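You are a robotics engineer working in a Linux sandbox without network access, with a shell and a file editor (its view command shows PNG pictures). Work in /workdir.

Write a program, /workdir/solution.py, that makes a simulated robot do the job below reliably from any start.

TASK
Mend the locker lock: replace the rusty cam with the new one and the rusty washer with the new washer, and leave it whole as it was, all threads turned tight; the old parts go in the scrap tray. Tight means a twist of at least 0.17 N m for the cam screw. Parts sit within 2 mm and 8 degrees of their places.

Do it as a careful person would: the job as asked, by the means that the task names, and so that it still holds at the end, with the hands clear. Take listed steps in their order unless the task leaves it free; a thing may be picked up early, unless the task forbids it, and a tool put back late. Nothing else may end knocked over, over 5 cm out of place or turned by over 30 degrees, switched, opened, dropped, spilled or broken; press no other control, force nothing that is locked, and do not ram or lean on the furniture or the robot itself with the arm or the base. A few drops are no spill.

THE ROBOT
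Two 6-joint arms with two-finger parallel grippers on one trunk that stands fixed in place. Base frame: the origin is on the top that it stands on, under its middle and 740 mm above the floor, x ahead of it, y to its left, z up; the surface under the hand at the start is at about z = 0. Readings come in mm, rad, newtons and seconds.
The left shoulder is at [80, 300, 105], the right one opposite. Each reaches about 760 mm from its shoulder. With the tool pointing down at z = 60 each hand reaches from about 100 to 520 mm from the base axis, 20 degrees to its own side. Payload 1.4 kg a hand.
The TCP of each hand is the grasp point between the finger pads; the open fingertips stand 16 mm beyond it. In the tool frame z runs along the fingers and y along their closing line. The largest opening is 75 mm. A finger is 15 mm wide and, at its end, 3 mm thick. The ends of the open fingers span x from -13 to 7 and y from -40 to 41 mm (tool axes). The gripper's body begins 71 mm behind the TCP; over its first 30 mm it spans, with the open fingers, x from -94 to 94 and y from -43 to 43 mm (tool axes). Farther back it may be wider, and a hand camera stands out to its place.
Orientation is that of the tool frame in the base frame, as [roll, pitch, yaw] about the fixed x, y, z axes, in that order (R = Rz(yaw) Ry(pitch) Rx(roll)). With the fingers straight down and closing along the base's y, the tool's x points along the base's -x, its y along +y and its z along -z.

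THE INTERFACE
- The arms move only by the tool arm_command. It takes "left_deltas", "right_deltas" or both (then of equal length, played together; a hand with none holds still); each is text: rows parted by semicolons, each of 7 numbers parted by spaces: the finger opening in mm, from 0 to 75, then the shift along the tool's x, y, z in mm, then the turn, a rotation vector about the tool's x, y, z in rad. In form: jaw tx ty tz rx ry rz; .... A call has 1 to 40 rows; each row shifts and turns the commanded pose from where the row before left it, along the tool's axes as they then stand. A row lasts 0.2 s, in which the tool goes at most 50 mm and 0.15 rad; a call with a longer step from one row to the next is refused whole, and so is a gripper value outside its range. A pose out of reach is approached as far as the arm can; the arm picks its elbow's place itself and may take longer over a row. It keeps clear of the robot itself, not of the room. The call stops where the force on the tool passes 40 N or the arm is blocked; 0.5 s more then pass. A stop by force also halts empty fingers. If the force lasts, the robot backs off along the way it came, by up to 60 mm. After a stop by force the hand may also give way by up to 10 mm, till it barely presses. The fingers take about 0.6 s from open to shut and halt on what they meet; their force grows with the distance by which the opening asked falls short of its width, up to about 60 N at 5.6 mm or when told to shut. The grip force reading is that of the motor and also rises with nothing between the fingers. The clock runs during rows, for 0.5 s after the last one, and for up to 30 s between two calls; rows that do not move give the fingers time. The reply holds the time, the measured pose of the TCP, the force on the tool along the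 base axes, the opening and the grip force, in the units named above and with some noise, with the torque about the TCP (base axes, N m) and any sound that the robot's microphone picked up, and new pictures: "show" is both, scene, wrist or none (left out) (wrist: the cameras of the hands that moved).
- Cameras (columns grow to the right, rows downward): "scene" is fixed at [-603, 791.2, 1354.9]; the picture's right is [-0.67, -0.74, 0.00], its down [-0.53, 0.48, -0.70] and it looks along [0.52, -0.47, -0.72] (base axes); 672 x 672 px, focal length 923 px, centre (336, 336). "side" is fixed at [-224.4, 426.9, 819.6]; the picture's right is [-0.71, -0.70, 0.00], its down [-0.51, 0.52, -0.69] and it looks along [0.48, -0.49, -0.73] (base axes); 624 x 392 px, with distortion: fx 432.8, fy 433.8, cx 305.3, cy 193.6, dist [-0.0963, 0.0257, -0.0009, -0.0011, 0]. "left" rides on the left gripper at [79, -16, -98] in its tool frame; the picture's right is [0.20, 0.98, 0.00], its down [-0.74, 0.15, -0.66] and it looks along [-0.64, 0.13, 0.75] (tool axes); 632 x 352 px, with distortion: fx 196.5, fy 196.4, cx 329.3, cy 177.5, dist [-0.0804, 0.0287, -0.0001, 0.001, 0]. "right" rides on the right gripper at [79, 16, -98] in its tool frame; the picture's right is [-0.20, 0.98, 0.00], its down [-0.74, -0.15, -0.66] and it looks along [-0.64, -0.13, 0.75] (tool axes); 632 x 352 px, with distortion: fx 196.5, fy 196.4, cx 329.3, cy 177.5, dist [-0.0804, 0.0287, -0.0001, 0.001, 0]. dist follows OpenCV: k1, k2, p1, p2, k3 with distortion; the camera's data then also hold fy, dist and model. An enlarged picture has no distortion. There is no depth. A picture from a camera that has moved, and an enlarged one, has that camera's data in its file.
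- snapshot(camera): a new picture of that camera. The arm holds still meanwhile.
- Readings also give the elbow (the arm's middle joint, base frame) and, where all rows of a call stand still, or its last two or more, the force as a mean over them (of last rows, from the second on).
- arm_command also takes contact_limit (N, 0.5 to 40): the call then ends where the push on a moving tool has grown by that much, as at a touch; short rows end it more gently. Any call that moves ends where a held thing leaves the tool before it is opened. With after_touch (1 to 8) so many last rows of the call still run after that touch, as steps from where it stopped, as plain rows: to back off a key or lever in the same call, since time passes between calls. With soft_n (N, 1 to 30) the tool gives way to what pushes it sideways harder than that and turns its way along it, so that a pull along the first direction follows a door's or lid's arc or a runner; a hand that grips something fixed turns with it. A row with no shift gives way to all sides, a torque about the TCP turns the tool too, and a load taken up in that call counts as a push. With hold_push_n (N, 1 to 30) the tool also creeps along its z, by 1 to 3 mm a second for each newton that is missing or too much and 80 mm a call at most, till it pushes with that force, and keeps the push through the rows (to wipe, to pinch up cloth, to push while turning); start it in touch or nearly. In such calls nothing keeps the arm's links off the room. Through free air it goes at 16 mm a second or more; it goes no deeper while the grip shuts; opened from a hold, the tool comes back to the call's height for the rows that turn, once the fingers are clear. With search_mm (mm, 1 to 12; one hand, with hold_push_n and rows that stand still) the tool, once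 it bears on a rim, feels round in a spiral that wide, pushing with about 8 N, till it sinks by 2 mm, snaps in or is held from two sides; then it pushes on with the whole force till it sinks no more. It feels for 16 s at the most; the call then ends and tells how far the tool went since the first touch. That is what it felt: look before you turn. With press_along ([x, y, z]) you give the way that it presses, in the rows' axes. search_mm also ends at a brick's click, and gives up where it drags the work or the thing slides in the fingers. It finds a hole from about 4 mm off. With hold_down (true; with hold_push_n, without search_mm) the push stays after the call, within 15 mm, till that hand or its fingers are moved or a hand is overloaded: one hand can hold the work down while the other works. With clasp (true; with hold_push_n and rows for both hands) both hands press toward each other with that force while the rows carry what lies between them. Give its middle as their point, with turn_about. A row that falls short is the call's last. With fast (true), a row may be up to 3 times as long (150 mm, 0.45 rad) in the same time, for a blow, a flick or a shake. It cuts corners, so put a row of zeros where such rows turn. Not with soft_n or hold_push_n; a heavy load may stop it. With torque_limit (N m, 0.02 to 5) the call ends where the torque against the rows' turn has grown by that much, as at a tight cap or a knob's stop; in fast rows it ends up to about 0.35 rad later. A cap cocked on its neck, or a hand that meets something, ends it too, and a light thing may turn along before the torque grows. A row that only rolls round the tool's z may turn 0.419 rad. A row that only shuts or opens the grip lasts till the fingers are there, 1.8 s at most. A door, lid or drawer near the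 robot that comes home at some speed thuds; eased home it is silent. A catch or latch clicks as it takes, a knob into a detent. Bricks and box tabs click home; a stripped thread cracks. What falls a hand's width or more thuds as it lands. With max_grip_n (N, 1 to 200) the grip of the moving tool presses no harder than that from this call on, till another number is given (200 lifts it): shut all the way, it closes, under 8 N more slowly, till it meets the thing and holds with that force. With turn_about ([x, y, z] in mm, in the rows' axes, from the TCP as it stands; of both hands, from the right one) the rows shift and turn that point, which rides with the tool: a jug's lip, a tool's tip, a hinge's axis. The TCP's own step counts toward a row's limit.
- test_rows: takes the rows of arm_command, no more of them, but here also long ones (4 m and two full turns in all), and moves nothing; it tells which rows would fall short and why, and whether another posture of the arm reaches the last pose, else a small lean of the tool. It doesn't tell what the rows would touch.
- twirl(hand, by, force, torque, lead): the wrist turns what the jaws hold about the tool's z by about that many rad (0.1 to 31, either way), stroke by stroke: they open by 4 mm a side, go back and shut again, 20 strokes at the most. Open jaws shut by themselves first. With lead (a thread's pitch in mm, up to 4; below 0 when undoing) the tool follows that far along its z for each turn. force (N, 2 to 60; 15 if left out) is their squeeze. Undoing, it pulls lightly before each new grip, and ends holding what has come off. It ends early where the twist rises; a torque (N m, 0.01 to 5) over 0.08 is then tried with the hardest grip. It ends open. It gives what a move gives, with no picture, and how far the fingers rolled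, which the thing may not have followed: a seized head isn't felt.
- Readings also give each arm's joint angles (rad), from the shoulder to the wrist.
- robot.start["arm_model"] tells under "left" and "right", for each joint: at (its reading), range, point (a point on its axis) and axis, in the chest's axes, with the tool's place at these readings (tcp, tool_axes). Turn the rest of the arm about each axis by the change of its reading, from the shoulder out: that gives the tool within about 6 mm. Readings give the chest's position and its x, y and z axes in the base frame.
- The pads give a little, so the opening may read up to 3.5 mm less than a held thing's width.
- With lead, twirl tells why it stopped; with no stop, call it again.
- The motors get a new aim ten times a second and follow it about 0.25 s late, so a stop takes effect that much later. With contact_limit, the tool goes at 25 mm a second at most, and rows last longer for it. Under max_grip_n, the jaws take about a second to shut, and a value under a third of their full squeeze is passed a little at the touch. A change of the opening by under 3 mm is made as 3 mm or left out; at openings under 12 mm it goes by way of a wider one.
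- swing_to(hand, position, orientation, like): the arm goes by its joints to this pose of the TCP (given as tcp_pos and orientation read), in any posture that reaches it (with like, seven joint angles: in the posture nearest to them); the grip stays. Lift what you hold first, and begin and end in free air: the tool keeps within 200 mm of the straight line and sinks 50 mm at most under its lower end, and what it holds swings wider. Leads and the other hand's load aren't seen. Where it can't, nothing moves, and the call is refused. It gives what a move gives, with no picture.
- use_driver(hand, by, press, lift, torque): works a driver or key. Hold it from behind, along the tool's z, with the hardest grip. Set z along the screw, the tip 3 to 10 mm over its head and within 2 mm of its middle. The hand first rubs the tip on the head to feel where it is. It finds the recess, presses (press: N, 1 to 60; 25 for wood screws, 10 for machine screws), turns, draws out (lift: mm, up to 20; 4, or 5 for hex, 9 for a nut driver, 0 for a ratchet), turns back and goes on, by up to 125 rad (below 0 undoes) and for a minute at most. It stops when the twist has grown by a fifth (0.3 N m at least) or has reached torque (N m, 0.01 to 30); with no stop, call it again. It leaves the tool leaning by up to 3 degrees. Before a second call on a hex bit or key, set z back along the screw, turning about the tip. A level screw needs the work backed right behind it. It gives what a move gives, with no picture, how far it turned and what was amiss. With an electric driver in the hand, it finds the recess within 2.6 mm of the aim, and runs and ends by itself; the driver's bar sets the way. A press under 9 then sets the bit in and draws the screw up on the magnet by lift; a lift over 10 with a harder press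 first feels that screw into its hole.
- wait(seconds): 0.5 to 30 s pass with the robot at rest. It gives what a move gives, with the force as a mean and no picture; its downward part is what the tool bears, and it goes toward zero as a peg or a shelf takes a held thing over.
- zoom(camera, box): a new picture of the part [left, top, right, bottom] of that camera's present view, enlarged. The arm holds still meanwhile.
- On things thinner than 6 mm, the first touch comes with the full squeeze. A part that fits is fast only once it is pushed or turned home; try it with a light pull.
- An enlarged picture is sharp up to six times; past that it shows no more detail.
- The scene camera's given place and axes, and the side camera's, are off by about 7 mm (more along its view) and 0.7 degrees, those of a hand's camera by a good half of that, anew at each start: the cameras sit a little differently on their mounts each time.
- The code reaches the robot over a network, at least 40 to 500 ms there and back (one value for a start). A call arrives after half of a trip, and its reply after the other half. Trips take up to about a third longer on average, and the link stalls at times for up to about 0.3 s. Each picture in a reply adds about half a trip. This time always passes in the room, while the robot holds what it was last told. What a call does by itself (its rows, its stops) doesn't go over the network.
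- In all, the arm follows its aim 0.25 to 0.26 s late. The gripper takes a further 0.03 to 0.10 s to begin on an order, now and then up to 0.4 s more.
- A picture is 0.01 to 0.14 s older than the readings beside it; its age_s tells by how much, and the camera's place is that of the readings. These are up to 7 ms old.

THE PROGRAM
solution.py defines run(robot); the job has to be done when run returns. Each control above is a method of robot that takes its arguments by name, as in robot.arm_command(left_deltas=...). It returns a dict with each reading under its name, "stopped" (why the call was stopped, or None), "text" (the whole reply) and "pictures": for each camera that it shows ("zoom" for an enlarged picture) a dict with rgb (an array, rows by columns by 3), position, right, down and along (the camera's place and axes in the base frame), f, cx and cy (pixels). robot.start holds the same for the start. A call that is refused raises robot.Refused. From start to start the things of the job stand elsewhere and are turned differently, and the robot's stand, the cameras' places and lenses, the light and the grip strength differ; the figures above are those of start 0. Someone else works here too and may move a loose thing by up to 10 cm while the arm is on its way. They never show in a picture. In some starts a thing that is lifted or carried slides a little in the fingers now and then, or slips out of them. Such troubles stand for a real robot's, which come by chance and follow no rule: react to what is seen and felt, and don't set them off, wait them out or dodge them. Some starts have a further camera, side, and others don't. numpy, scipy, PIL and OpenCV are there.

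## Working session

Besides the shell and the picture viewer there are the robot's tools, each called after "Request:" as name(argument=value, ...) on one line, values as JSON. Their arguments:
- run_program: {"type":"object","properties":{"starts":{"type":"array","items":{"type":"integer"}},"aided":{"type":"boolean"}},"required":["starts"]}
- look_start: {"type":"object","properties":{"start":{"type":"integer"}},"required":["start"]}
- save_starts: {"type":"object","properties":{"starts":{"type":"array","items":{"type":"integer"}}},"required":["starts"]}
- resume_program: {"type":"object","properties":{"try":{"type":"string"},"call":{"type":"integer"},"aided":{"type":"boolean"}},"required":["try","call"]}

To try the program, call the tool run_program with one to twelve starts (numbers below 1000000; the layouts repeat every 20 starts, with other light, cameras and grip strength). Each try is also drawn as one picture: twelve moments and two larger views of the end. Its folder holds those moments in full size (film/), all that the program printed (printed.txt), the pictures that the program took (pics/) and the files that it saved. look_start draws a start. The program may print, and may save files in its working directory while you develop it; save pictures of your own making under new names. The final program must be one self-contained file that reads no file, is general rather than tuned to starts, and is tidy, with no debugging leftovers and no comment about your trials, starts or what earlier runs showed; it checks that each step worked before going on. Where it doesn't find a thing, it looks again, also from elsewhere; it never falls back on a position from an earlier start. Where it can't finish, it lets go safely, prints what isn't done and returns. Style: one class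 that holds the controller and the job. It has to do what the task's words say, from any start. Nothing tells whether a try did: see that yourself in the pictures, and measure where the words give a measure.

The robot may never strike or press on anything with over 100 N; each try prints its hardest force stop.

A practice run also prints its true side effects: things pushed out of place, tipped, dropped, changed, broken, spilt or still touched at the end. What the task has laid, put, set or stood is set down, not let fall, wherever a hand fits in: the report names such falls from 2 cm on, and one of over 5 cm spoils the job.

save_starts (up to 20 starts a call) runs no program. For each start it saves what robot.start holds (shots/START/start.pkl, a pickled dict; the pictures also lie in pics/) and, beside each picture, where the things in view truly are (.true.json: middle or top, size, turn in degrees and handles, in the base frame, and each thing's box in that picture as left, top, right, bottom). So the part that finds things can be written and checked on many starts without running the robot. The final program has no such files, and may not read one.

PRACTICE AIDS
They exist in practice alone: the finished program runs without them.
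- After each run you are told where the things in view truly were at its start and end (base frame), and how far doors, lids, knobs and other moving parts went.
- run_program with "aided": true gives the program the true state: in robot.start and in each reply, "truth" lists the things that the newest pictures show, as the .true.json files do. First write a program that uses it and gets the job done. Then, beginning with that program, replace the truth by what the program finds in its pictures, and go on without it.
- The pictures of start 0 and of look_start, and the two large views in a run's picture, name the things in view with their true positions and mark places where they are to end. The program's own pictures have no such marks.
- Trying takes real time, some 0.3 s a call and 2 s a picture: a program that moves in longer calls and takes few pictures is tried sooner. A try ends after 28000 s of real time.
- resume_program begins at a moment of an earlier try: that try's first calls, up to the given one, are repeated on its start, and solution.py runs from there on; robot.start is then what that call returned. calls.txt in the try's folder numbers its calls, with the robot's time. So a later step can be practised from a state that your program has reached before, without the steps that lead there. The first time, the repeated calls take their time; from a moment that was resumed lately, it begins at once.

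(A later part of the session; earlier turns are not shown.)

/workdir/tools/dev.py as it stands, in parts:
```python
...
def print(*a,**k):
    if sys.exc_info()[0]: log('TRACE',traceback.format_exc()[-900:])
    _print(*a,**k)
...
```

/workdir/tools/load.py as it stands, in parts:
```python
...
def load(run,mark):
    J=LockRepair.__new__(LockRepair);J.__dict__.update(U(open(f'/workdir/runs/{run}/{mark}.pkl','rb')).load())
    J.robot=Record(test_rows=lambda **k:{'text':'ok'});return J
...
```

```bash
cd /workdir; for s in 194 201; do ls runs/084_start$s; ls runs/084_start$s/pics | wc -l; done; sed -n 205,290p runs/084_start201/calls.txt | cut -c1-170; ls runs/084_start201/pics | tail -60 | tr '\n' ' '; ls tools
```

```text
calls.txt
film
film.png
pics
printed.txt
solution.py
442
calls.txt
film
film.png
pics
printed.txt
solution.py
178
205 406.8 s arm_command
206 407.6 s swing_to
207 408.4 s swing_to
208 410.3 s arm_command
209 414.6 s arm_command
210 414.7 s zoom
211 415.9 s arm_command
212 416.8 s arm_command
213 417.6 s swing_to
214 418.4 s swing_to
215 418.5 s zoom
216 418.9 s zoom
217 422.2 s zoom
218 425.2 s zoom
219 431.3 s arm_command
220 431.4 s zoom
221 433.9 s arm_command
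222 434.0 s zoom
223 434.5 s zoom
224 440.4 s arm_command
225 440.6 s zoom
226 441.1 s zoom
227 449.1 s arm_command
228 453.2 s arm_command
229 453.3 s zoom
230 453.9 s zoom
231 458.7 s arm_command
232 458.8 s zoom
233 459.4 s zoom
234 465.8 s arm_command
235 465.9 s zoom
236 470.9 s arm_command
237 473.3 s arm_command
238 473.4 s zoom
239 473.9 s zoom
240 481.5 s arm_command
241 481.6 s zoom
242 482.1 s zoom
243 484.6 s zoom
244 490.8 s arm_command
245 490.9 s zoom
246 491.3 s zoom
247 498.1 s arm_command
248 498.1 s zoom
249 504.6 s arm_command
250 504.6 s zoom
251 507.3 s arm_command
252 507.6 s zoom
253 508.2 s zoom
254 516.1 s arm_command
255 516.2 s zoom
256 519.6 s arm_command
257 519.7 s zoom
258 520.3 s zoom
259 526.8 s arm_command
260 526.9 s zoom
261 533.2 s arm_command
262 533.3 s zoom
263 534.7 s arm_command
264 537.6 s arm_command
265 545.1 s arm_command
266 545.2 s zoom
267 550.0 s arm_command
268 550.1 s zoom
269 556.5 s arm_command
270 556.7 s zoom
271 559.9 s arm_command
272 561.2 s arm_command
273 562.4 s arm_command
274 562.5 s zoom
275 564.0 s arm_command
276 564.1 s zoom
277 565.7 s arm_command
278 565.8 s zoom
279 567.9 s arm_command
280 568.7 s arm_command
281 570.1 s arm_command
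282 571.8 s arm_command
283 572.8 s arm_command
284 579.0 s arm_command
259_zoom.json 259_zoom.png 262_zoom.json 262_zoom.png 263_zoom.json 263_zoom.png 266_zoom.json 266_zoom.png 267_zoom.json 267_zoom.png 269_zoom.json 269_zoom.png 270_zoom.json 270_zoom.png 273_zoom.json 273_zoom.png 276_zoom.json 276_zoom.png 277_zoom.json 277_zoom.png 279_zoom.json 279_zoom.png 280_zoom.json 280_zoom.png 281_zoom.json 281_zoom.png 284_zoom.json 284_zoom.png 285_zoom.json 285_zoom.png 287_zoom.json 287_zoom.png 289_zoom.json 289_zoom.png 291_zoom.json 291_zoom.png 292_zoom.json 292_zoom.png 294_zoom.json 294_zoom.png 297_zoom.json 297_zoom.png 298_zoom.json 298_zoom.png 300_zoom.json 300_zoom.png 302_zoom.json 302_zoom.png 306_zoom.json 306_zoom.png 309_zoom.json 309_zoom.png 311_zoom.json 311_zoom.png 315_zoom.json 315_zoom.png 317_zoom.json 317_zoom.png 319_zoom.json 319_zoom.png __pycache__
arm.py
arm2.py
data.py
dev.py
ed.py
exp.py
kin.py
load.py
mont.py
pick.py
plot.py
res.sh
seg.sh
show.py
sum.sh
tile.py
util.py
vis.py
```

View /workdir/runs/084_start201/film.png

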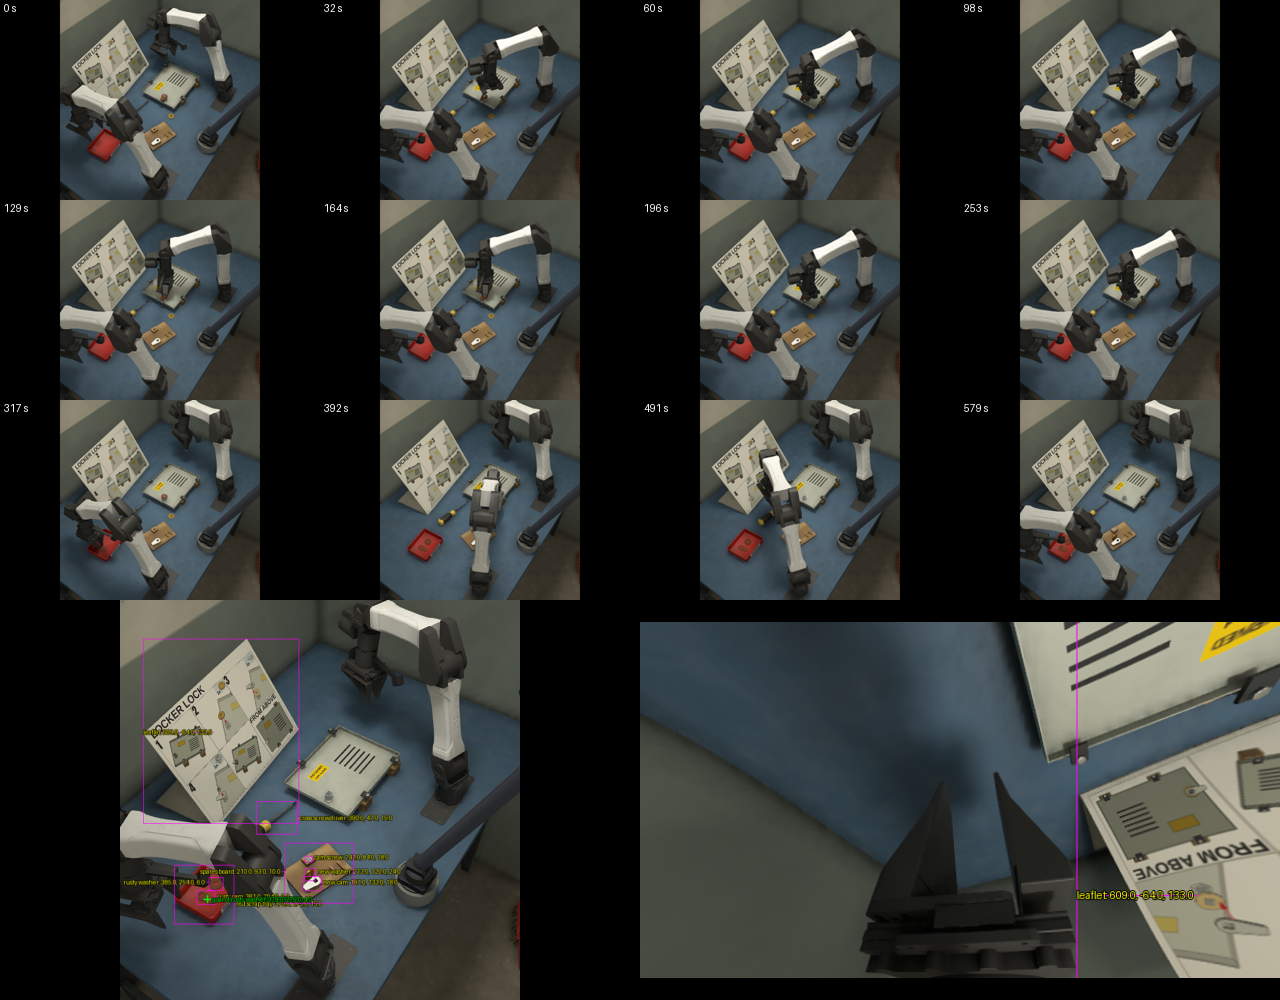

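View /workdir/runs/084_start194/film.png

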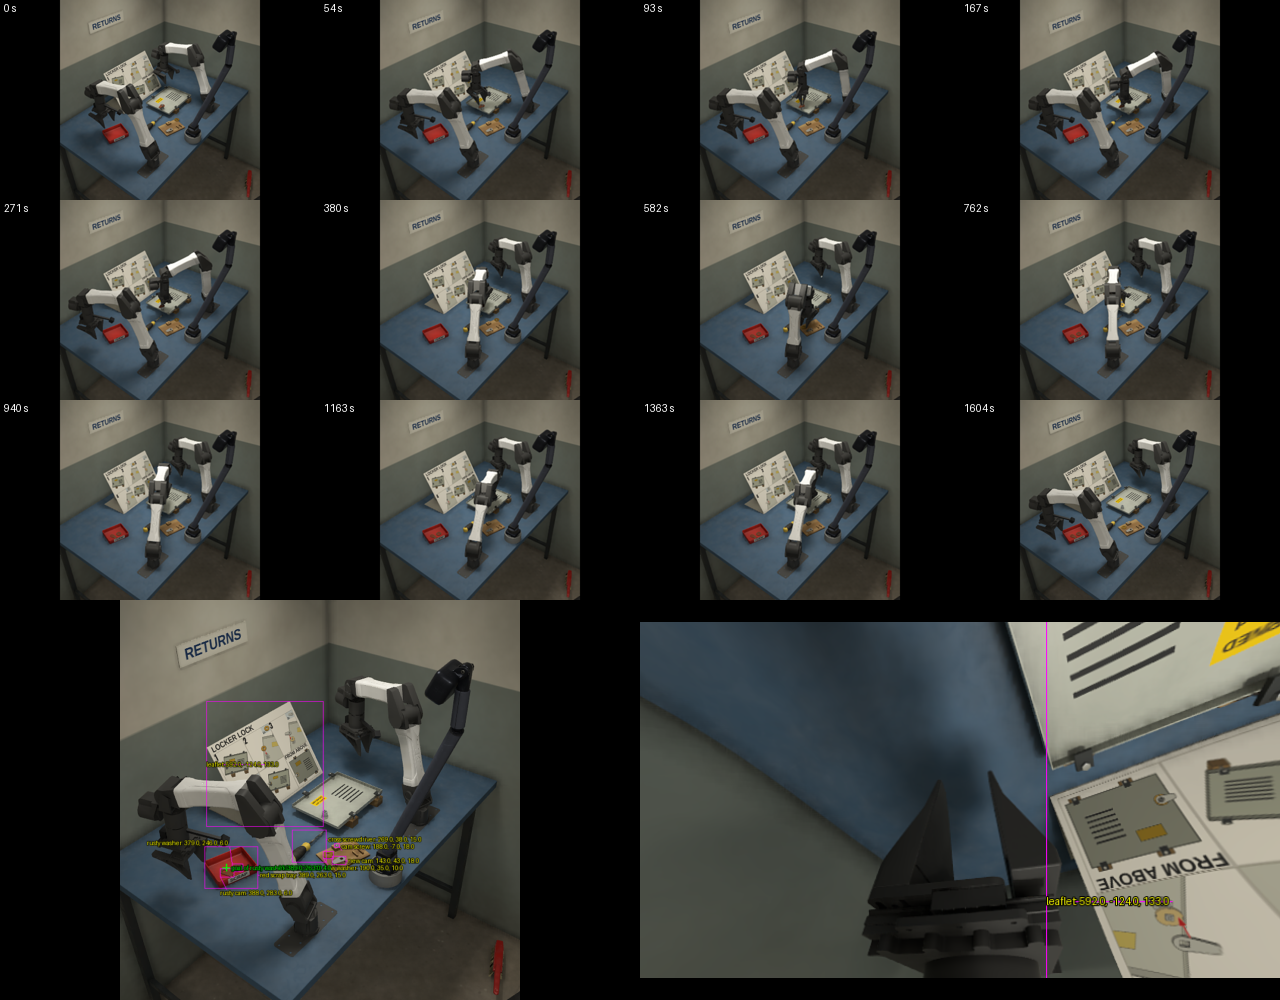

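```bash
cd /workdir; cat tools/mont.py | head -30; python3 - <<'EOF'
import glob,cv2,numpy as np,json
def mont(files,out,w=250,cols=6):
    ims=[]
    for f in files:
        im=cv2.imread(f); im=cv2.resize(im,(w,w)); j=json.load(open(f[:-4]+'.json'))
        cv2.putText(im,f.split('/')[-1][:4]+' '+str(np.round(j['position']).astype(int).tolist()),(2,14),0,.45,(0,255,255),1); ims.append(im)
    while len(ims)%cols: ims.append(np.zeros_like(ims[0]))
    cv2.imwrite(out,np.vstack([np.hstack(ims[i:i+cols]) for i in range(0,len(ims),cols)]))
k=lambda f:int(f.split('/')[-1].split('_')[0])
f=sorted(glob.glob('runs/084_start201/pics/*.png'),key=k); mont(f[-42:],'/tmp/m201.png',215,7)
f=sorted(glob.glob('runs/084_start194/pics/*.png'),key=k); print(len(f)); mont(f[72:114],'/tmp/m194.png',215,7); mont(f[114:156],'/tmp/m194b.png',215,7)
EOF
```

```text
import sys
from PIL import Image, ImageDraw
def mont(files,out,cols=3,w=None):
    ims=[Image.open(f).convert('RGB') for f in files]
    if w: ims=[im.resize((w,int(im.height*w/im.width)),Image.LANCZOS) for im in ims]
    W=max(i.width for i in ims);H=max(i.height for i in ims)
    rows=(len(ims)+cols-1)//cols
    M=Image.new('RGB',(W*cols,H*rows))
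    for k,im in enumerate(ims):
        M.paste(im,(W*(k%cols),H*(k//cols)))
        ImageDraw.Draw(M).text((W*(k%cols)+3,H*(k//cols)+3),'/'.join(files[k].split('/')[-3::2]),fill=(255,255,0))
    M.save(out)
if __name__=='__main__':
    mont(sys.argv[4:],sys.argv[1],int(sys.argv[2]),int(sys.argv[3]) or None)
221
```

View /tmp/m201.png

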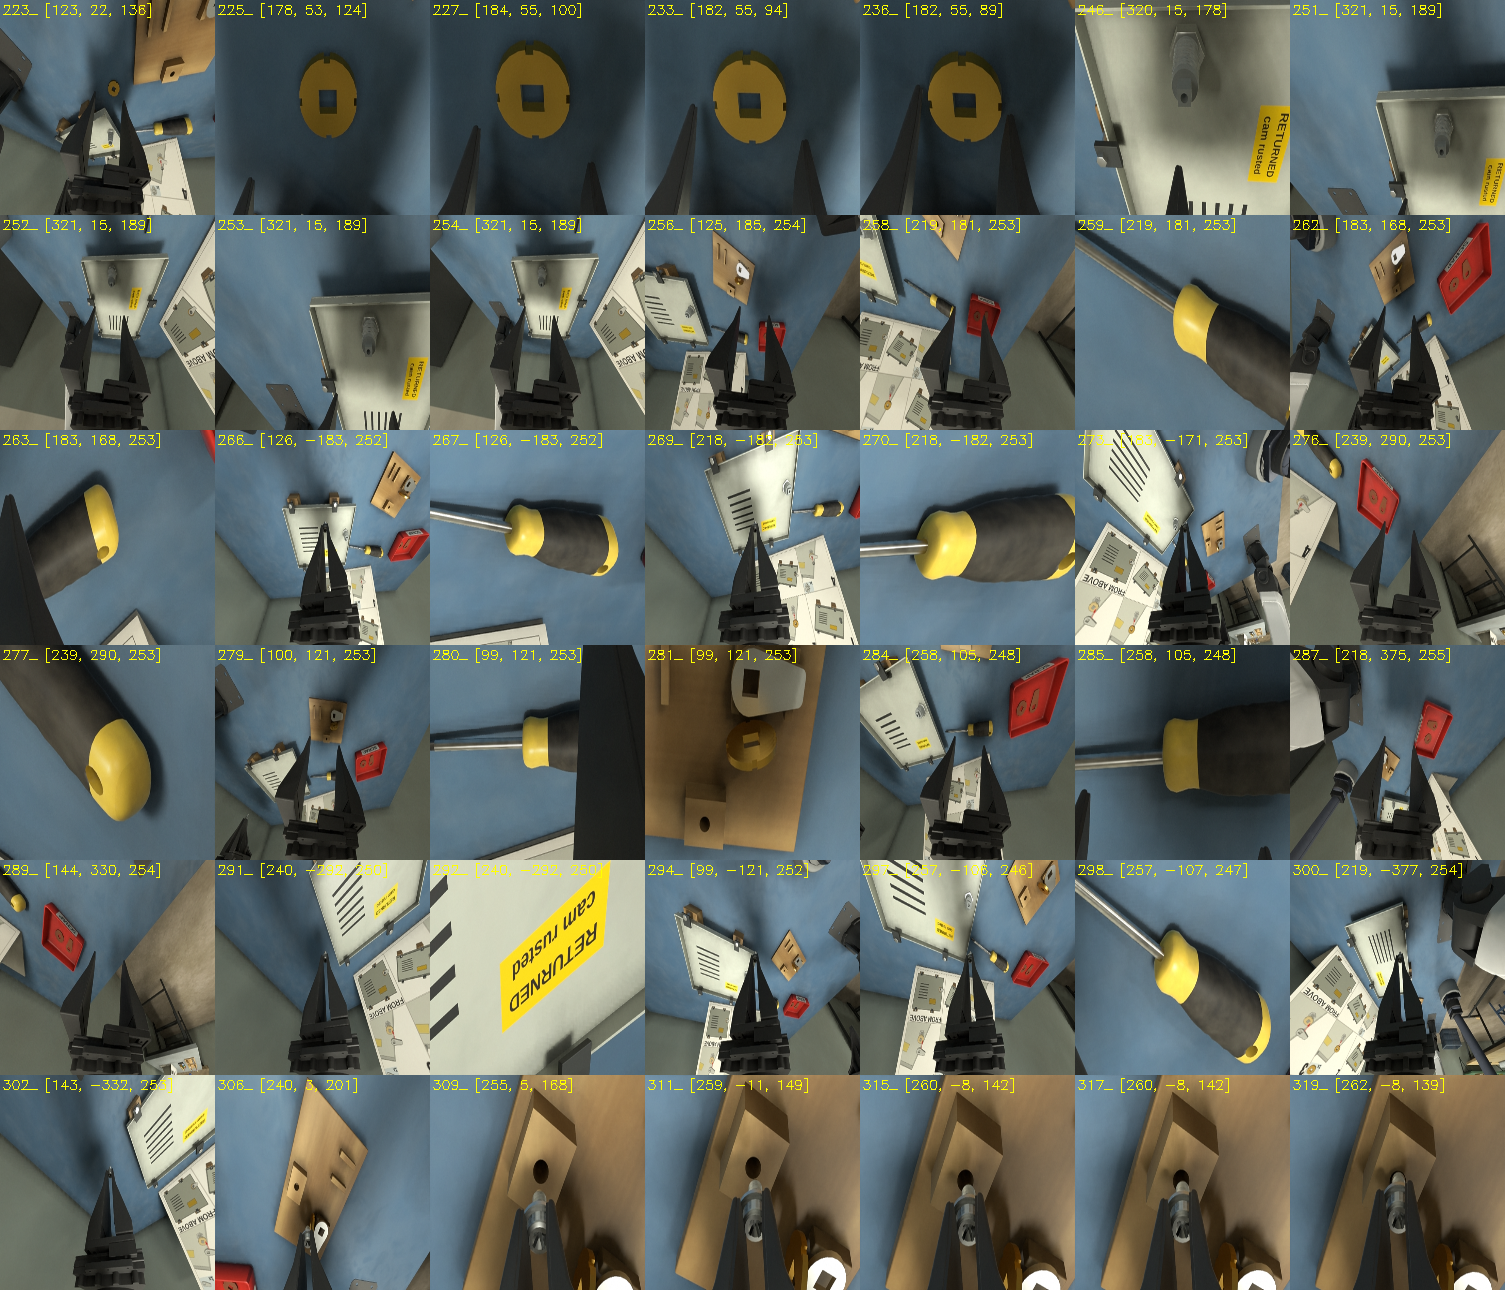

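View /tmp/m194.png

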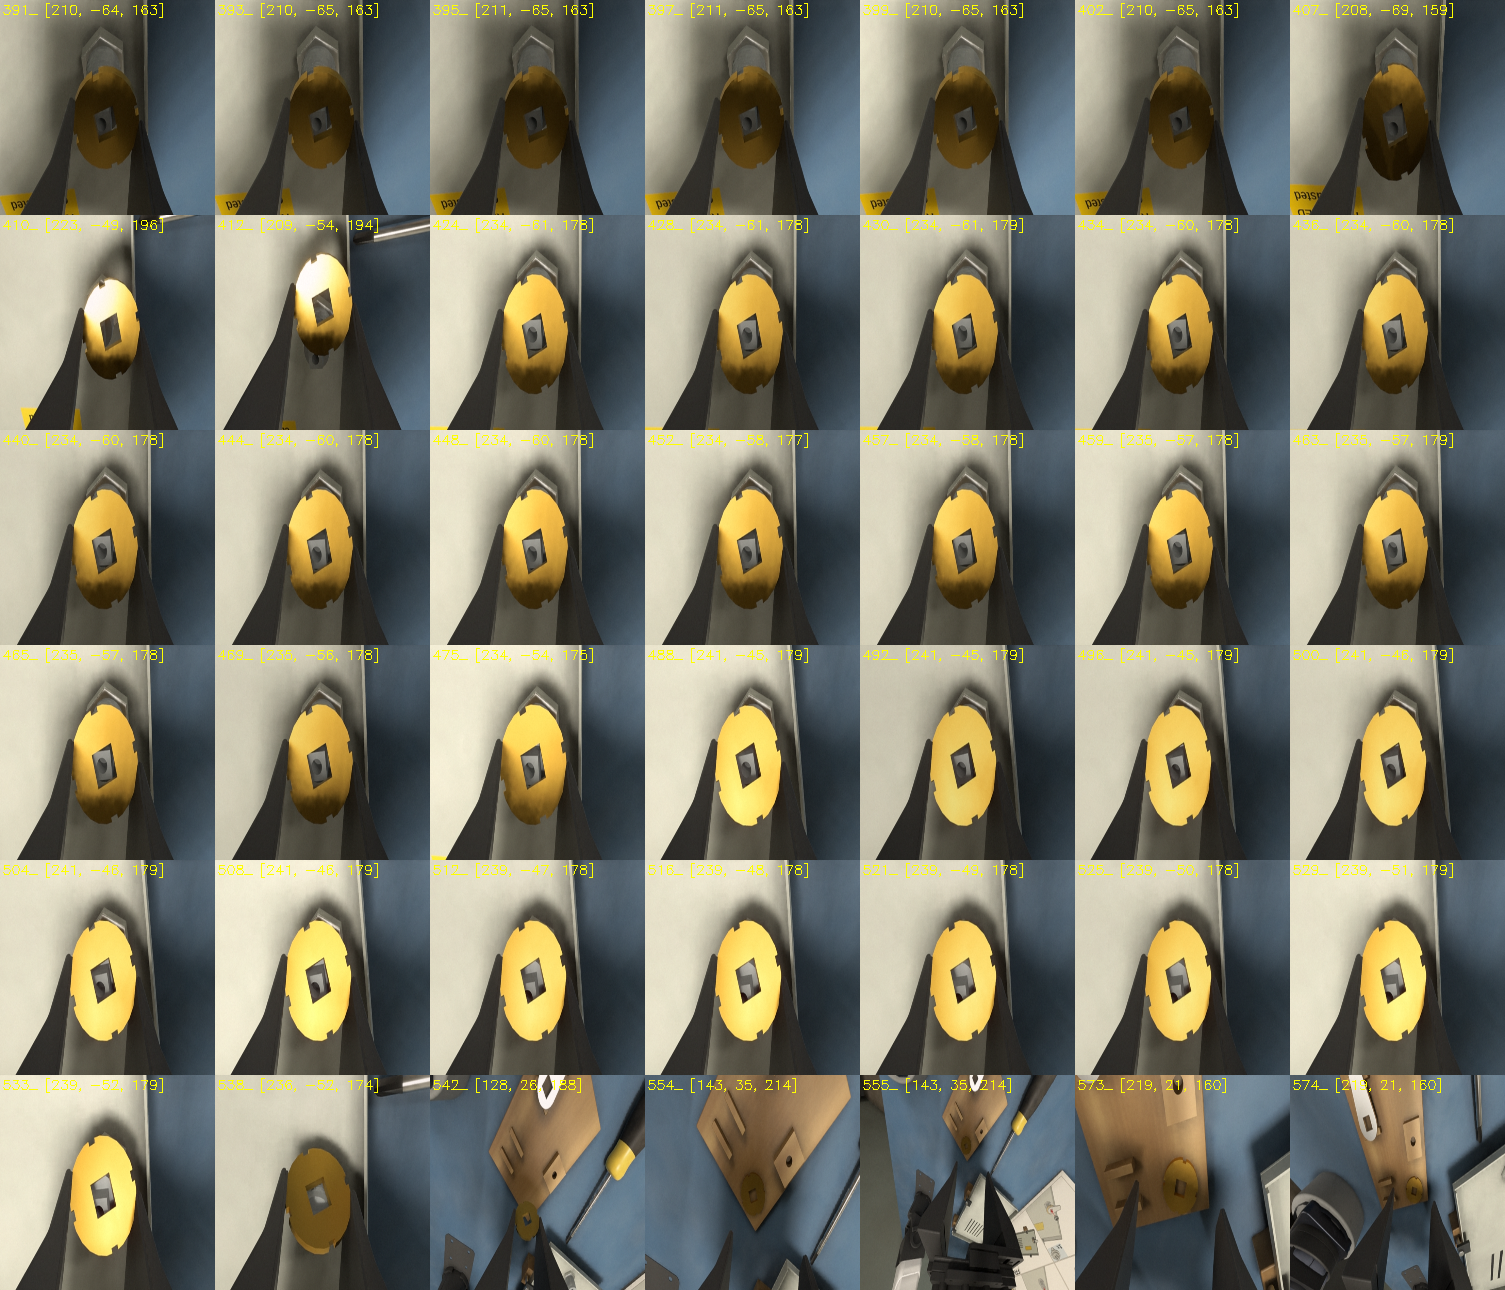

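View /tmp/m194b.png

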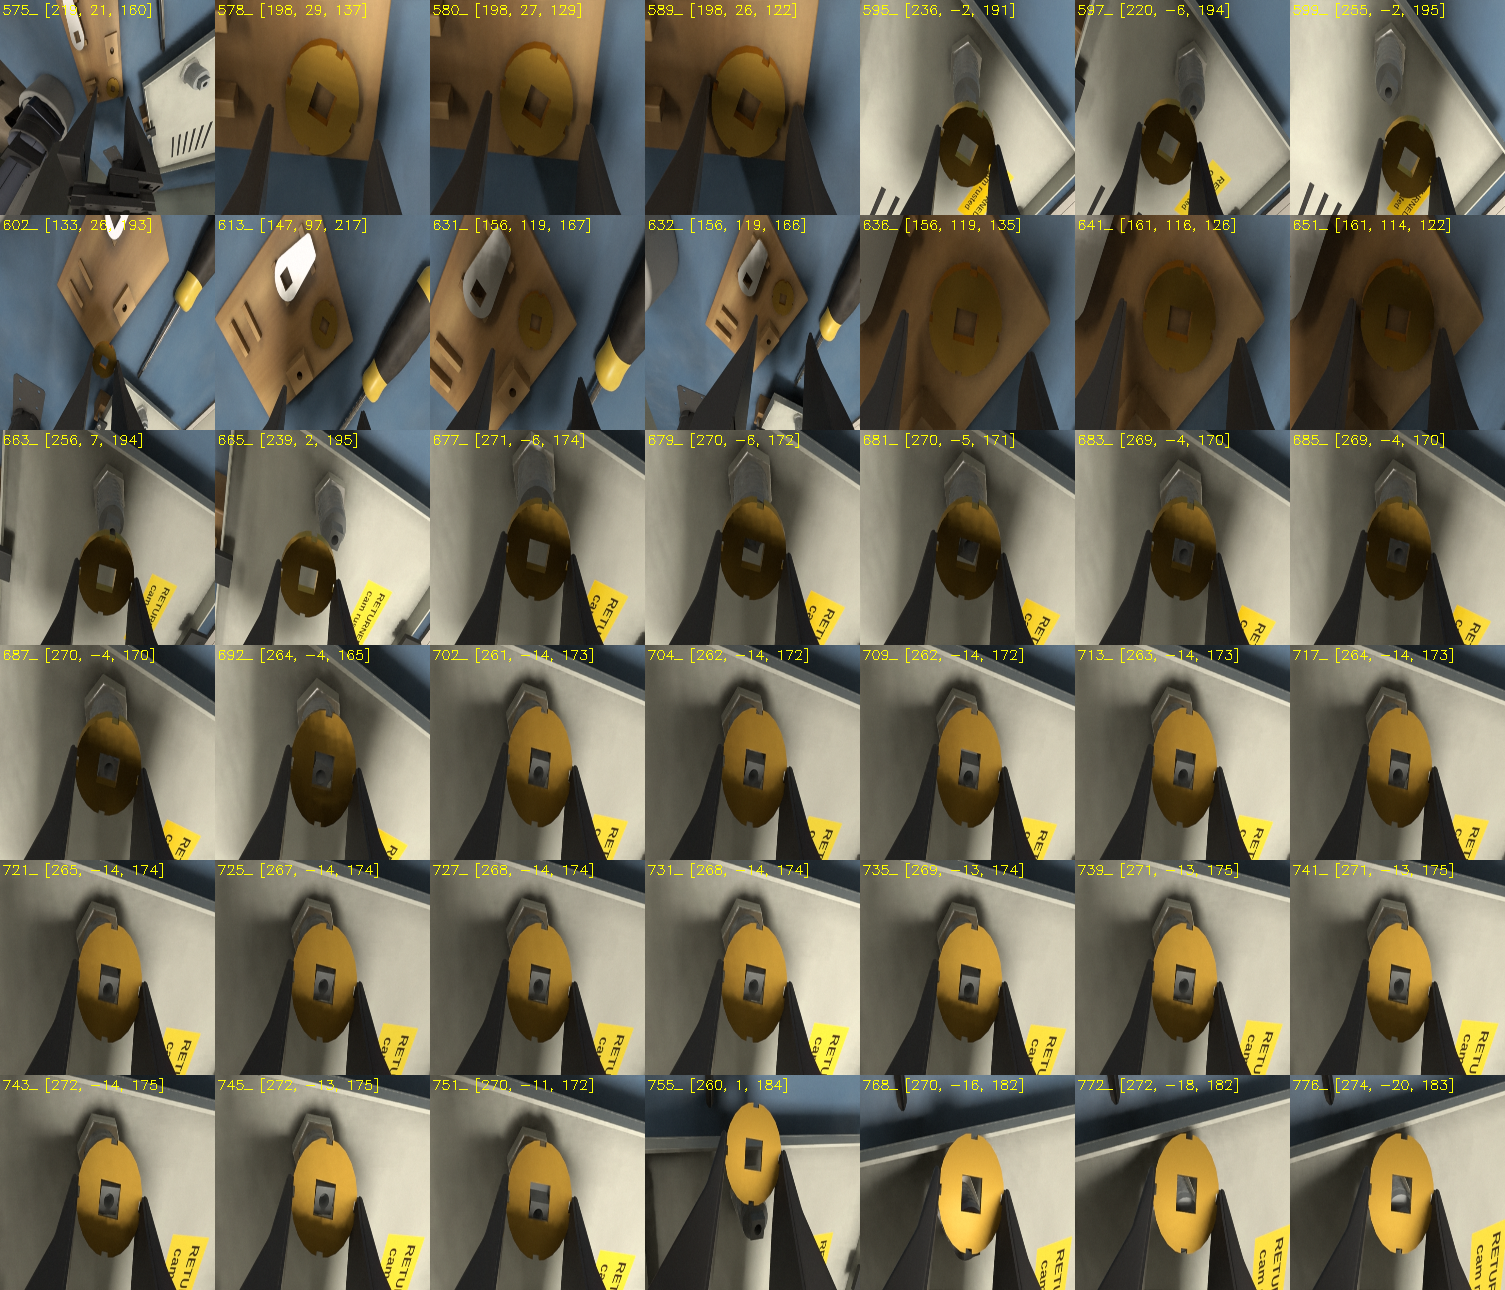

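```bash
cd /workdir; for d in runs/084_start*; do echo $d $(stat -c %y $d/film.png | cut -c12-19) $(stat -c %y $d/solution.py | cut -c12-19); done; cmp core.py solution.py && echo same
```

```text
runs/084_start192 00:00:00 10:10:15
runs/084_start193 00:00:00 10:10:55
runs/084_start194 00:00:00 10:10:33
runs/084_start195 00:00:00 10:10:16
runs/084_start196 00:00:00 10:10:34
runs/084_start197 00:00:00 10:10:56
runs/084_start198 00:00:00 10:10:34
runs/084_start199 00:00:00 10:10:16
runs/084_start200 00:00:00 10:10:15
runs/084_start201 00:00:00 10:10:35
same
```

Request:
run_program(starts=[202,203,204], aided=false)

```text
start 202: the program ran to its end; ended at 45 s after 27 calls; force stops 0; side effects: none; picture: runs/085_start202/film.png
truly, at the start (base frame, mm): new washer middle [187.0, 15.0, 2.0], turned 136.0 degrees; new cam middle [258.0, -76.0, 18.0], turned -104.0 degrees; cam screw middle [300.0, -190.0, 57.0], turned -90.0 degrees; rusty cam middle [300.0, -179.0, 58.0], turned -90.0 degrees; rusty washer middle [300.0, -190.0, 55.0], turned -90.0 degrees; scrap tray top [248.0, 168.0, 4.0], turned -59.0 degrees; leaflet middle [579.0, -312.0, 133.0], turned -76.0 degrees; red scrap tray middle [248.0, 168.0, 15.0], turned -59.0 degrees; cross screwdriver middle [385.0, -96.0, 15.0], turned -86.0 degrees; spares board middle [274.0, -116.0, 10.0], turned -104.0 degrees
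truly, at the end (base frame, mm): new washer middle [187.0, 15.0, 2.0], turned 136.0 degrees; new cam middle [258.0, -76.0, 18.0], turned -104.0 degrees; cam screw middle [300.0, -190.0, 57.0], turned -90.0 degrees; rusty cam middle [300.0, -179.0, 58.0], turned -90.0 degrees; rusty washer middle [300.0, -190.0, 55.0], turned -90.0 degrees; scrap tray top [248.0, 168.0, 4.0], turned -59.0 degrees; leaflet middle [579.0, -312.0, 133.0], turned -76.0 degrees; cross screwdriver middle [385.0, -96.0, 15.0], turned -86.0 degrees; spares board middle [274.0, -116.0, 10.0], turned -104.0 degrees; red scrap tray middle [248.0, 168.0, 15.0], turned -59.0 degrees
Stopped, as the left camera doesn't show its fingers. Not done: find the parts; take the screw out; scrap the rusty cam; scrap the rusty washer; fit the new washer; fit the new cam; put the screw back and tighten it; check the lock.

start 203: the program ran to its end; ended at 856 s after 450 calls; force stops 0; side effects: none; picture: runs/085_start203/film.png
truly, at the start (base frame, mm): new washer middle [187.0, 101.0, 2.0], turned -68.0 degrees; new cam middle [268.0, 174.0, 18.0], turned -98.0 degrees; cam screw middle [300.0, -40.0, 57.0], turned -90.0 degrees; rusty cam middle [300.0, -29.0, 58.0], turned -90.0 degrees; scrap tray top [301.0, 326.0, 4.0], turned -69.0 degrees; red scrap tray middle [301.0, 326.0, 15.0], turned -69.0 degrees; leaflet middle [574.0, -256.0, 133.0], turned -97.0 degrees; spares board middle [288.0, 137.0, 10.0], turned -98.0 degrees; cross screwdriver middle [383.0, 75.0, 15.0], turned -89.0 degrees
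truly, at the end (base frame, mm): new washer middle [300.0, -40.0, 55.0], turned -92.0 degrees; new cam middle [301.0, -30.0, 58.0], turned -93.0 degrees; cam screw middle [300.0, -40.0, 57.0], turned 73.0 degrees; rusty cam middle [287.0, 348.0, 6.0], turned 12.0 degrees; rusty washer middle [311.0, 313.0, 6.0], turned 3.0 degrees; scrap tray top [301.0, 326.0, 4.0], turned -69.0 degrees; red scrap tray middle [301.0, 326.0, 15.0], turned -69.0 degrees; leaflet middle [574.0, -256.0, 133.0], turned -97.0 degrees; spares board middle [288.0, 137.0, 10.0], turned -98.0 degrees; cross screwdriver middle [383.0, 75.0, 15.0], turned -89.0 degrees
Done: the lock is mended and the old parts are in the tray.

start 204: the program ran to its end; ended at 998 s after 486 calls; force stops 0; side effects: none; picture: runs/085_start204/film.png
truly, at the start (base frame, mm): new washer middle [191.0, -63.0, 2.0], turned -55.0 degrees; new cam middle [267.0, -26.0, 18.0], turned -88.0 degrees; cam screw middle [300.0, -190.0, 57.0], turned -90.0 degrees; rusty cam middle [300.0, -179.0, 58.0], turned -90.0 degrees; rusty washer middle [300.0, -190.0, 55.0], turned -90.0 degrees; scrap tray top [188.0, 152.0, 4.0], turned -64.0 degrees; leaflet middle [614.0, -304.0, 133.0], turned -94.0 degrees; cross screwdriver middle [429.0, -93.0, 15.0], turned -90.0 degrees; red scrap tray middle [188.0, 152.0, 15.0], turned -64.0 degrees; spares board middle [293.0, -60.0, 10.0], turned -88.0 degrees
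truly, at the end (base frame, mm): new washer middle [300.0, -190.0, 55.0], turned -91.0 degrees; new cam middle [300.0, -179.0, 58.0], turned -92.0 degrees; cam screw middle [300.0, -190.0, 57.0], turned 26.0 degrees; rusty cam middle [182.0, 142.0, 6.0], turned -16.0 degrees; rusty washer middle [179.0, 124.0, 8.0], turned 25.0 degrees; scrap tray top [184.0, 153.0, 4.0], turned -64.0 degrees; leaflet middle [614.0, -304.0, 133.0], turned -94.0 degrees; red scrap tray middle [184.0, 153.0, 15.0], turned -64.0 degrees; cross screwdriver middle [429.0, -93.0, 15.0], turned -90.0 degrees; spares board middle [293.0, -60.0, 10.0], turned -88.0 degrees
Done: the lock is mended and the old parts are in the tray.
```

```bash
cd /workdir; grep -n "def calibrate" -A48 core.py; cat runs/085_start202/calls.txt | tr '\n' ';'; ls runs/085_start202/pics; python3 tools/mont.py /tmp/m202.png 3 500 $(ls runs/085_start202/pics/*.png | head -12)
```

```text
825:    def calibrate(self, hand):
826-        """Find out where the camera truly sits on the hand, from where it sees the fingertips."""
827-        for x, y, heading in VIEWPOINTS:
828-            self.travel(hand, self.viewpoint(hand, x, y, heading), jaw=60)
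829-            self.read(self.robot.wait(seconds=.5))
830-            at_rest = hand.pose
831-            view = self.look(hand, apply(hand.pose, (3, 0, 8)), 55)
832-            hand.stated_mount = inverse(at_rest) @ hand.pose @ hand.stated_mount
833-            view.screens, tips = [], hand.pose @ shift(z=16)
834-            seen = search(view, fingertips(hand.width), tips, 20, yaws=(0,), heights=range(-9, 10, 3),
835-                          least=.64, slack=(9, 9, 9, .05, .05, .05))
836-            if seen is not None:
837-                hand.mount = shift(*-(inverse(tips) @ seen)[:3, 3]) @ hand.mount
838-                return
839-        raise RuntimeError(f"the {hand.name} camera doesn't show its fingers")
840-
841-    @staticmethod
842-    def viewpoint(hand, x, y, heading):
843-        return shift(x, y * hand.side, 140) @ reaching(-heading * hand.side)
844-
845-    def spot(self, hand, names):
846-        """Search a hand's whole view for things and note where they are. Gives those not found."""
847-        wide = self.look(hand)
848-        return [name for name in names if not self.spot_one(hand, wide, name)]
849-
850-    def spot_one(self, hand, wide, name):
851-        """Look closely at the likeliest places in a wide picture, one after another."""
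852-        shape, colour, heights = THINGS[name]
853-        wide = Record(**vars(wide) | {"screens": wide.screens + self.decoys(wide, name)})
854-        ground = shift(*apply(hand.pose, (-20, 0, 0))[:2])
855-        small = shape.size < 50
856-        for _ in range(5 if small else 2):
857-            score, guess = candidates(wide, shape, colour, ground, 230, range(0, shape.period, 12), heights)[0]
858-            if score < .38:
859-                break
860-            drawn = small and guess[0, 3] > LEAFLET_FROM
861-            if not drawn and self.locate(hand, name, guess, 14 + shape.size / 5) is not None:
862-                self.see_door(hand, self.places[name])
863-                return True
864-            wide.screens.append(silhouette(wide, apply(guess, prism(arc(min(shape.size / 2, 25))[::4], 0))))
865-        return False
866-
867-    def decoys(self, view, name):
868-        """Screens for what looks like a thing but isn't: the bolts on the door's clamps pass for the screw."""
869-        return [silhouette(view, apply(self.places["door"], bolt)) for bolt in BOLTS if name == "screw"]
870-
871-    def locate(self, hand, name, guess, radius):
872-        """Measure a thing near a guess and note where it is; None if it isn't there. It may lean."""
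873-        shape, colour, heights = THINGS[name]
1 3.2 s arm_command;2 4.3 s wait;3 4.4 s zoom;4 6.7 s arm_command;5 7.8 s wait;6 7.9 s zoom;7 11.2 s arm_command;8 12.3 s wait;9 12.4 s zoom;10 16.9 s arm_command;11 18.0 s wait;12 18.1 s zoom;13 23.0 s arm_command;14 24.1 s wait;15 24.2 s zoom;16 27.4 s arm_command;17 28.5 s wait;18 28.6 s zoom;19 32.7 s arm_command;20 33.8 s wait;21 33.9 s zoom;22 40.1 s arm_command;23 41.2 s wait;24 41.2 s zoom;25 42.6 s arm_command;26 45.5 s arm_command;000_left.json
000_left.png
000_right.json
000_right.png
000_scene.json
000_scene.png
000_side.json
000_side.png
003_zoom.json
003_zoom.png
007_zoom.json
007_zoom.png
011_zoom.json
011_zoom.png
015_zoom.json
015_zoom.png
019_zoom.json
019_zoom.png
023_zoom.json
023_zoom.png
027_zoom.json
027_zoom.png
031_zoom.json
031_zoom.png
```

View /tmp/m202.png

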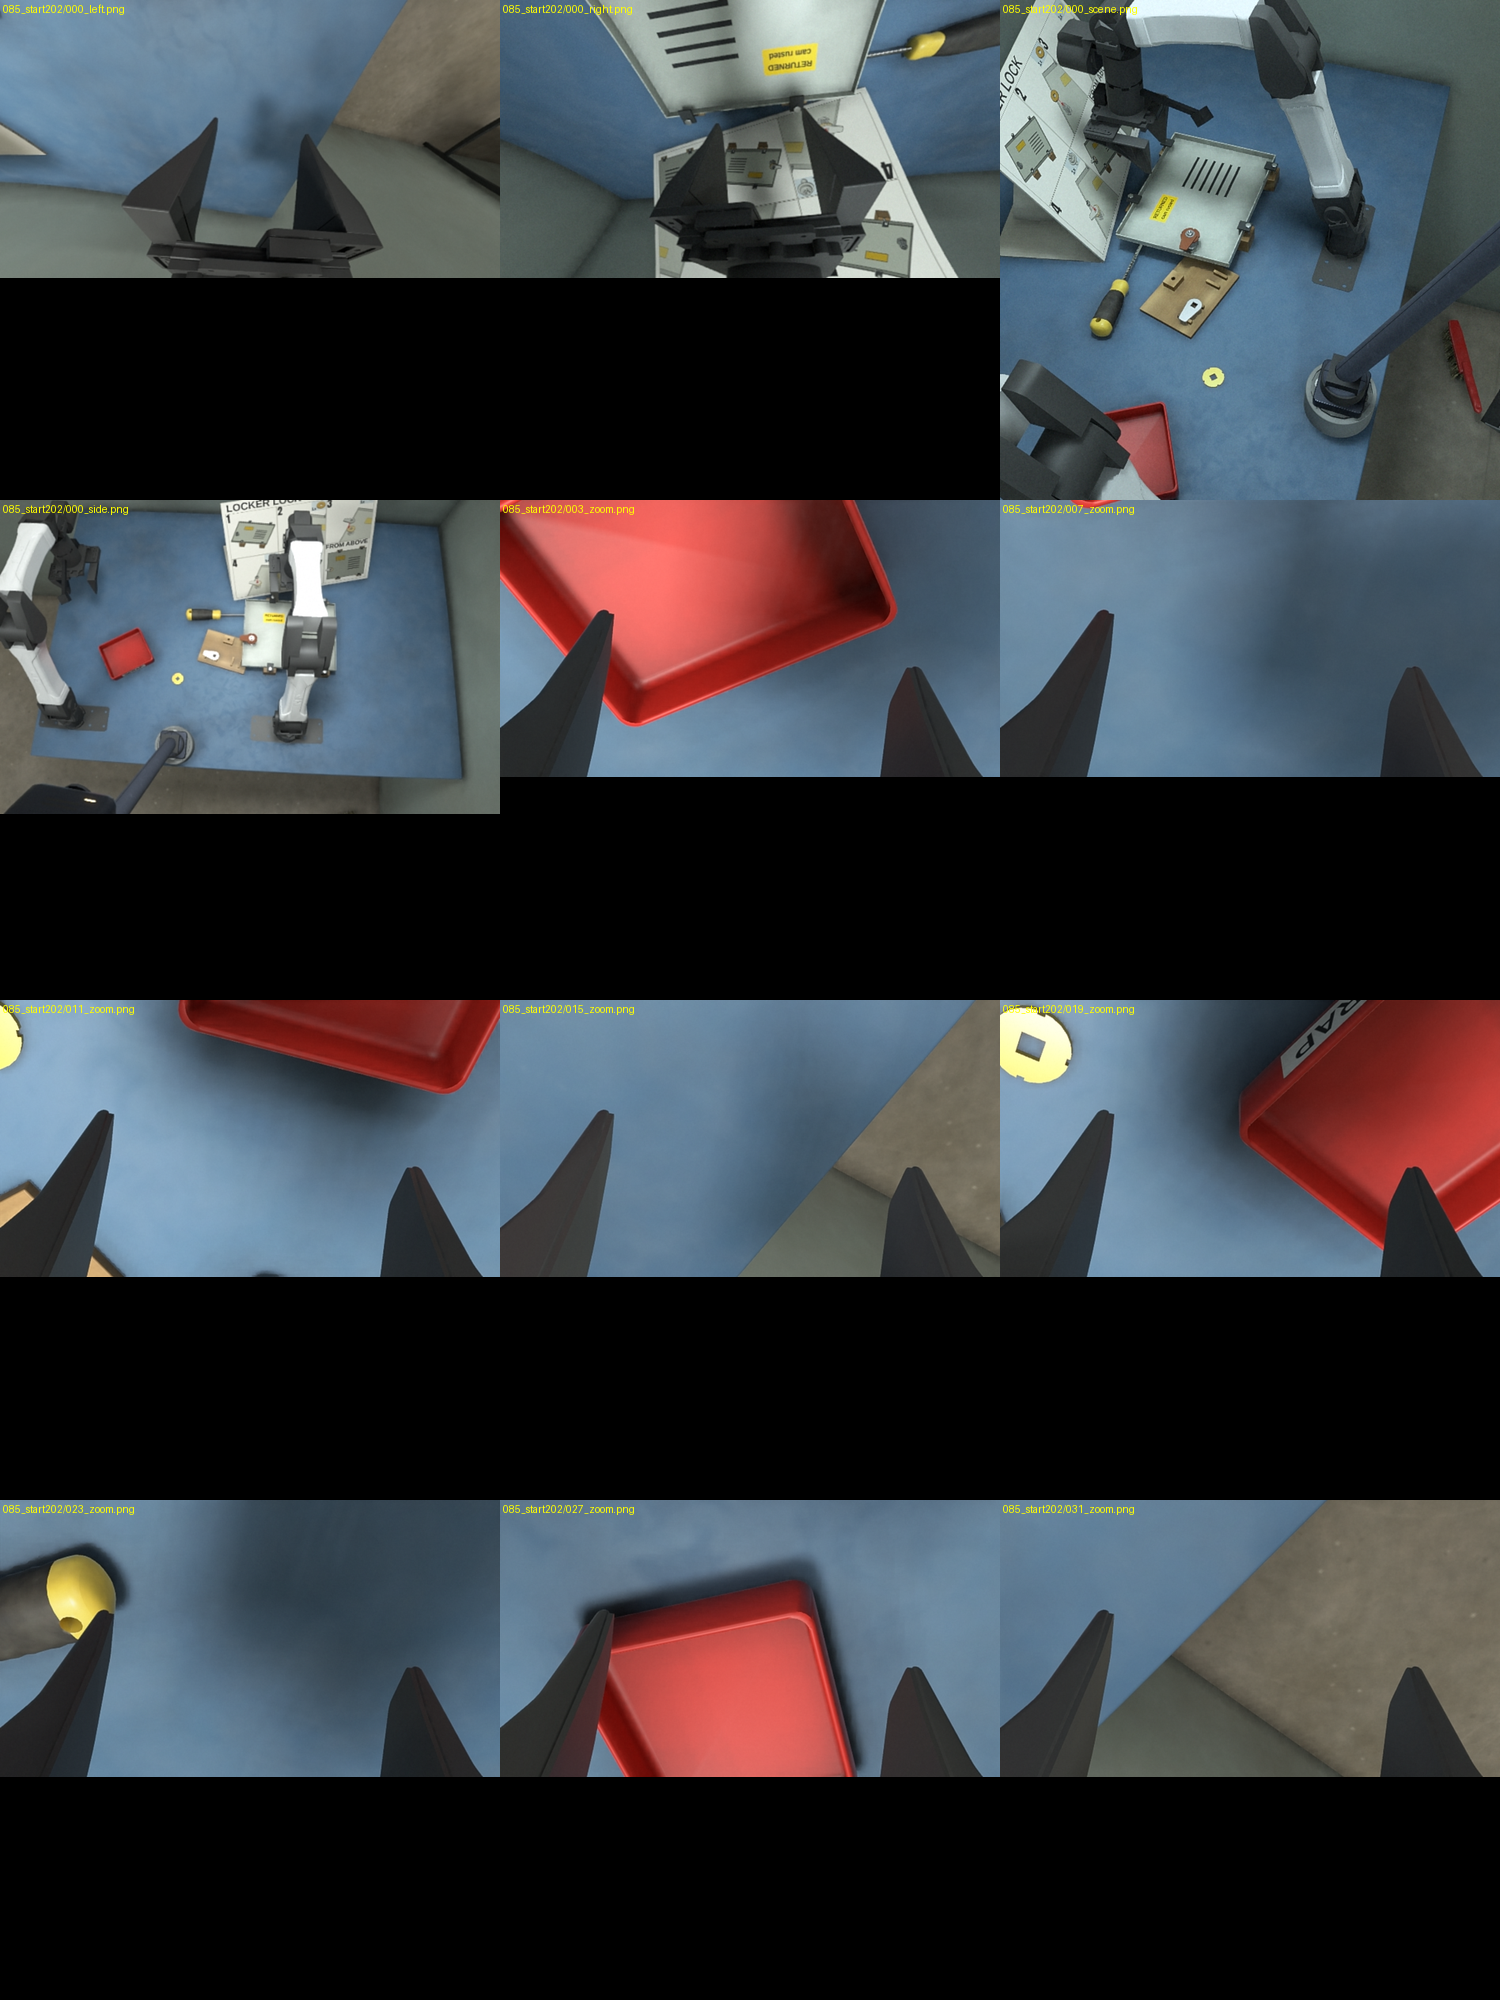

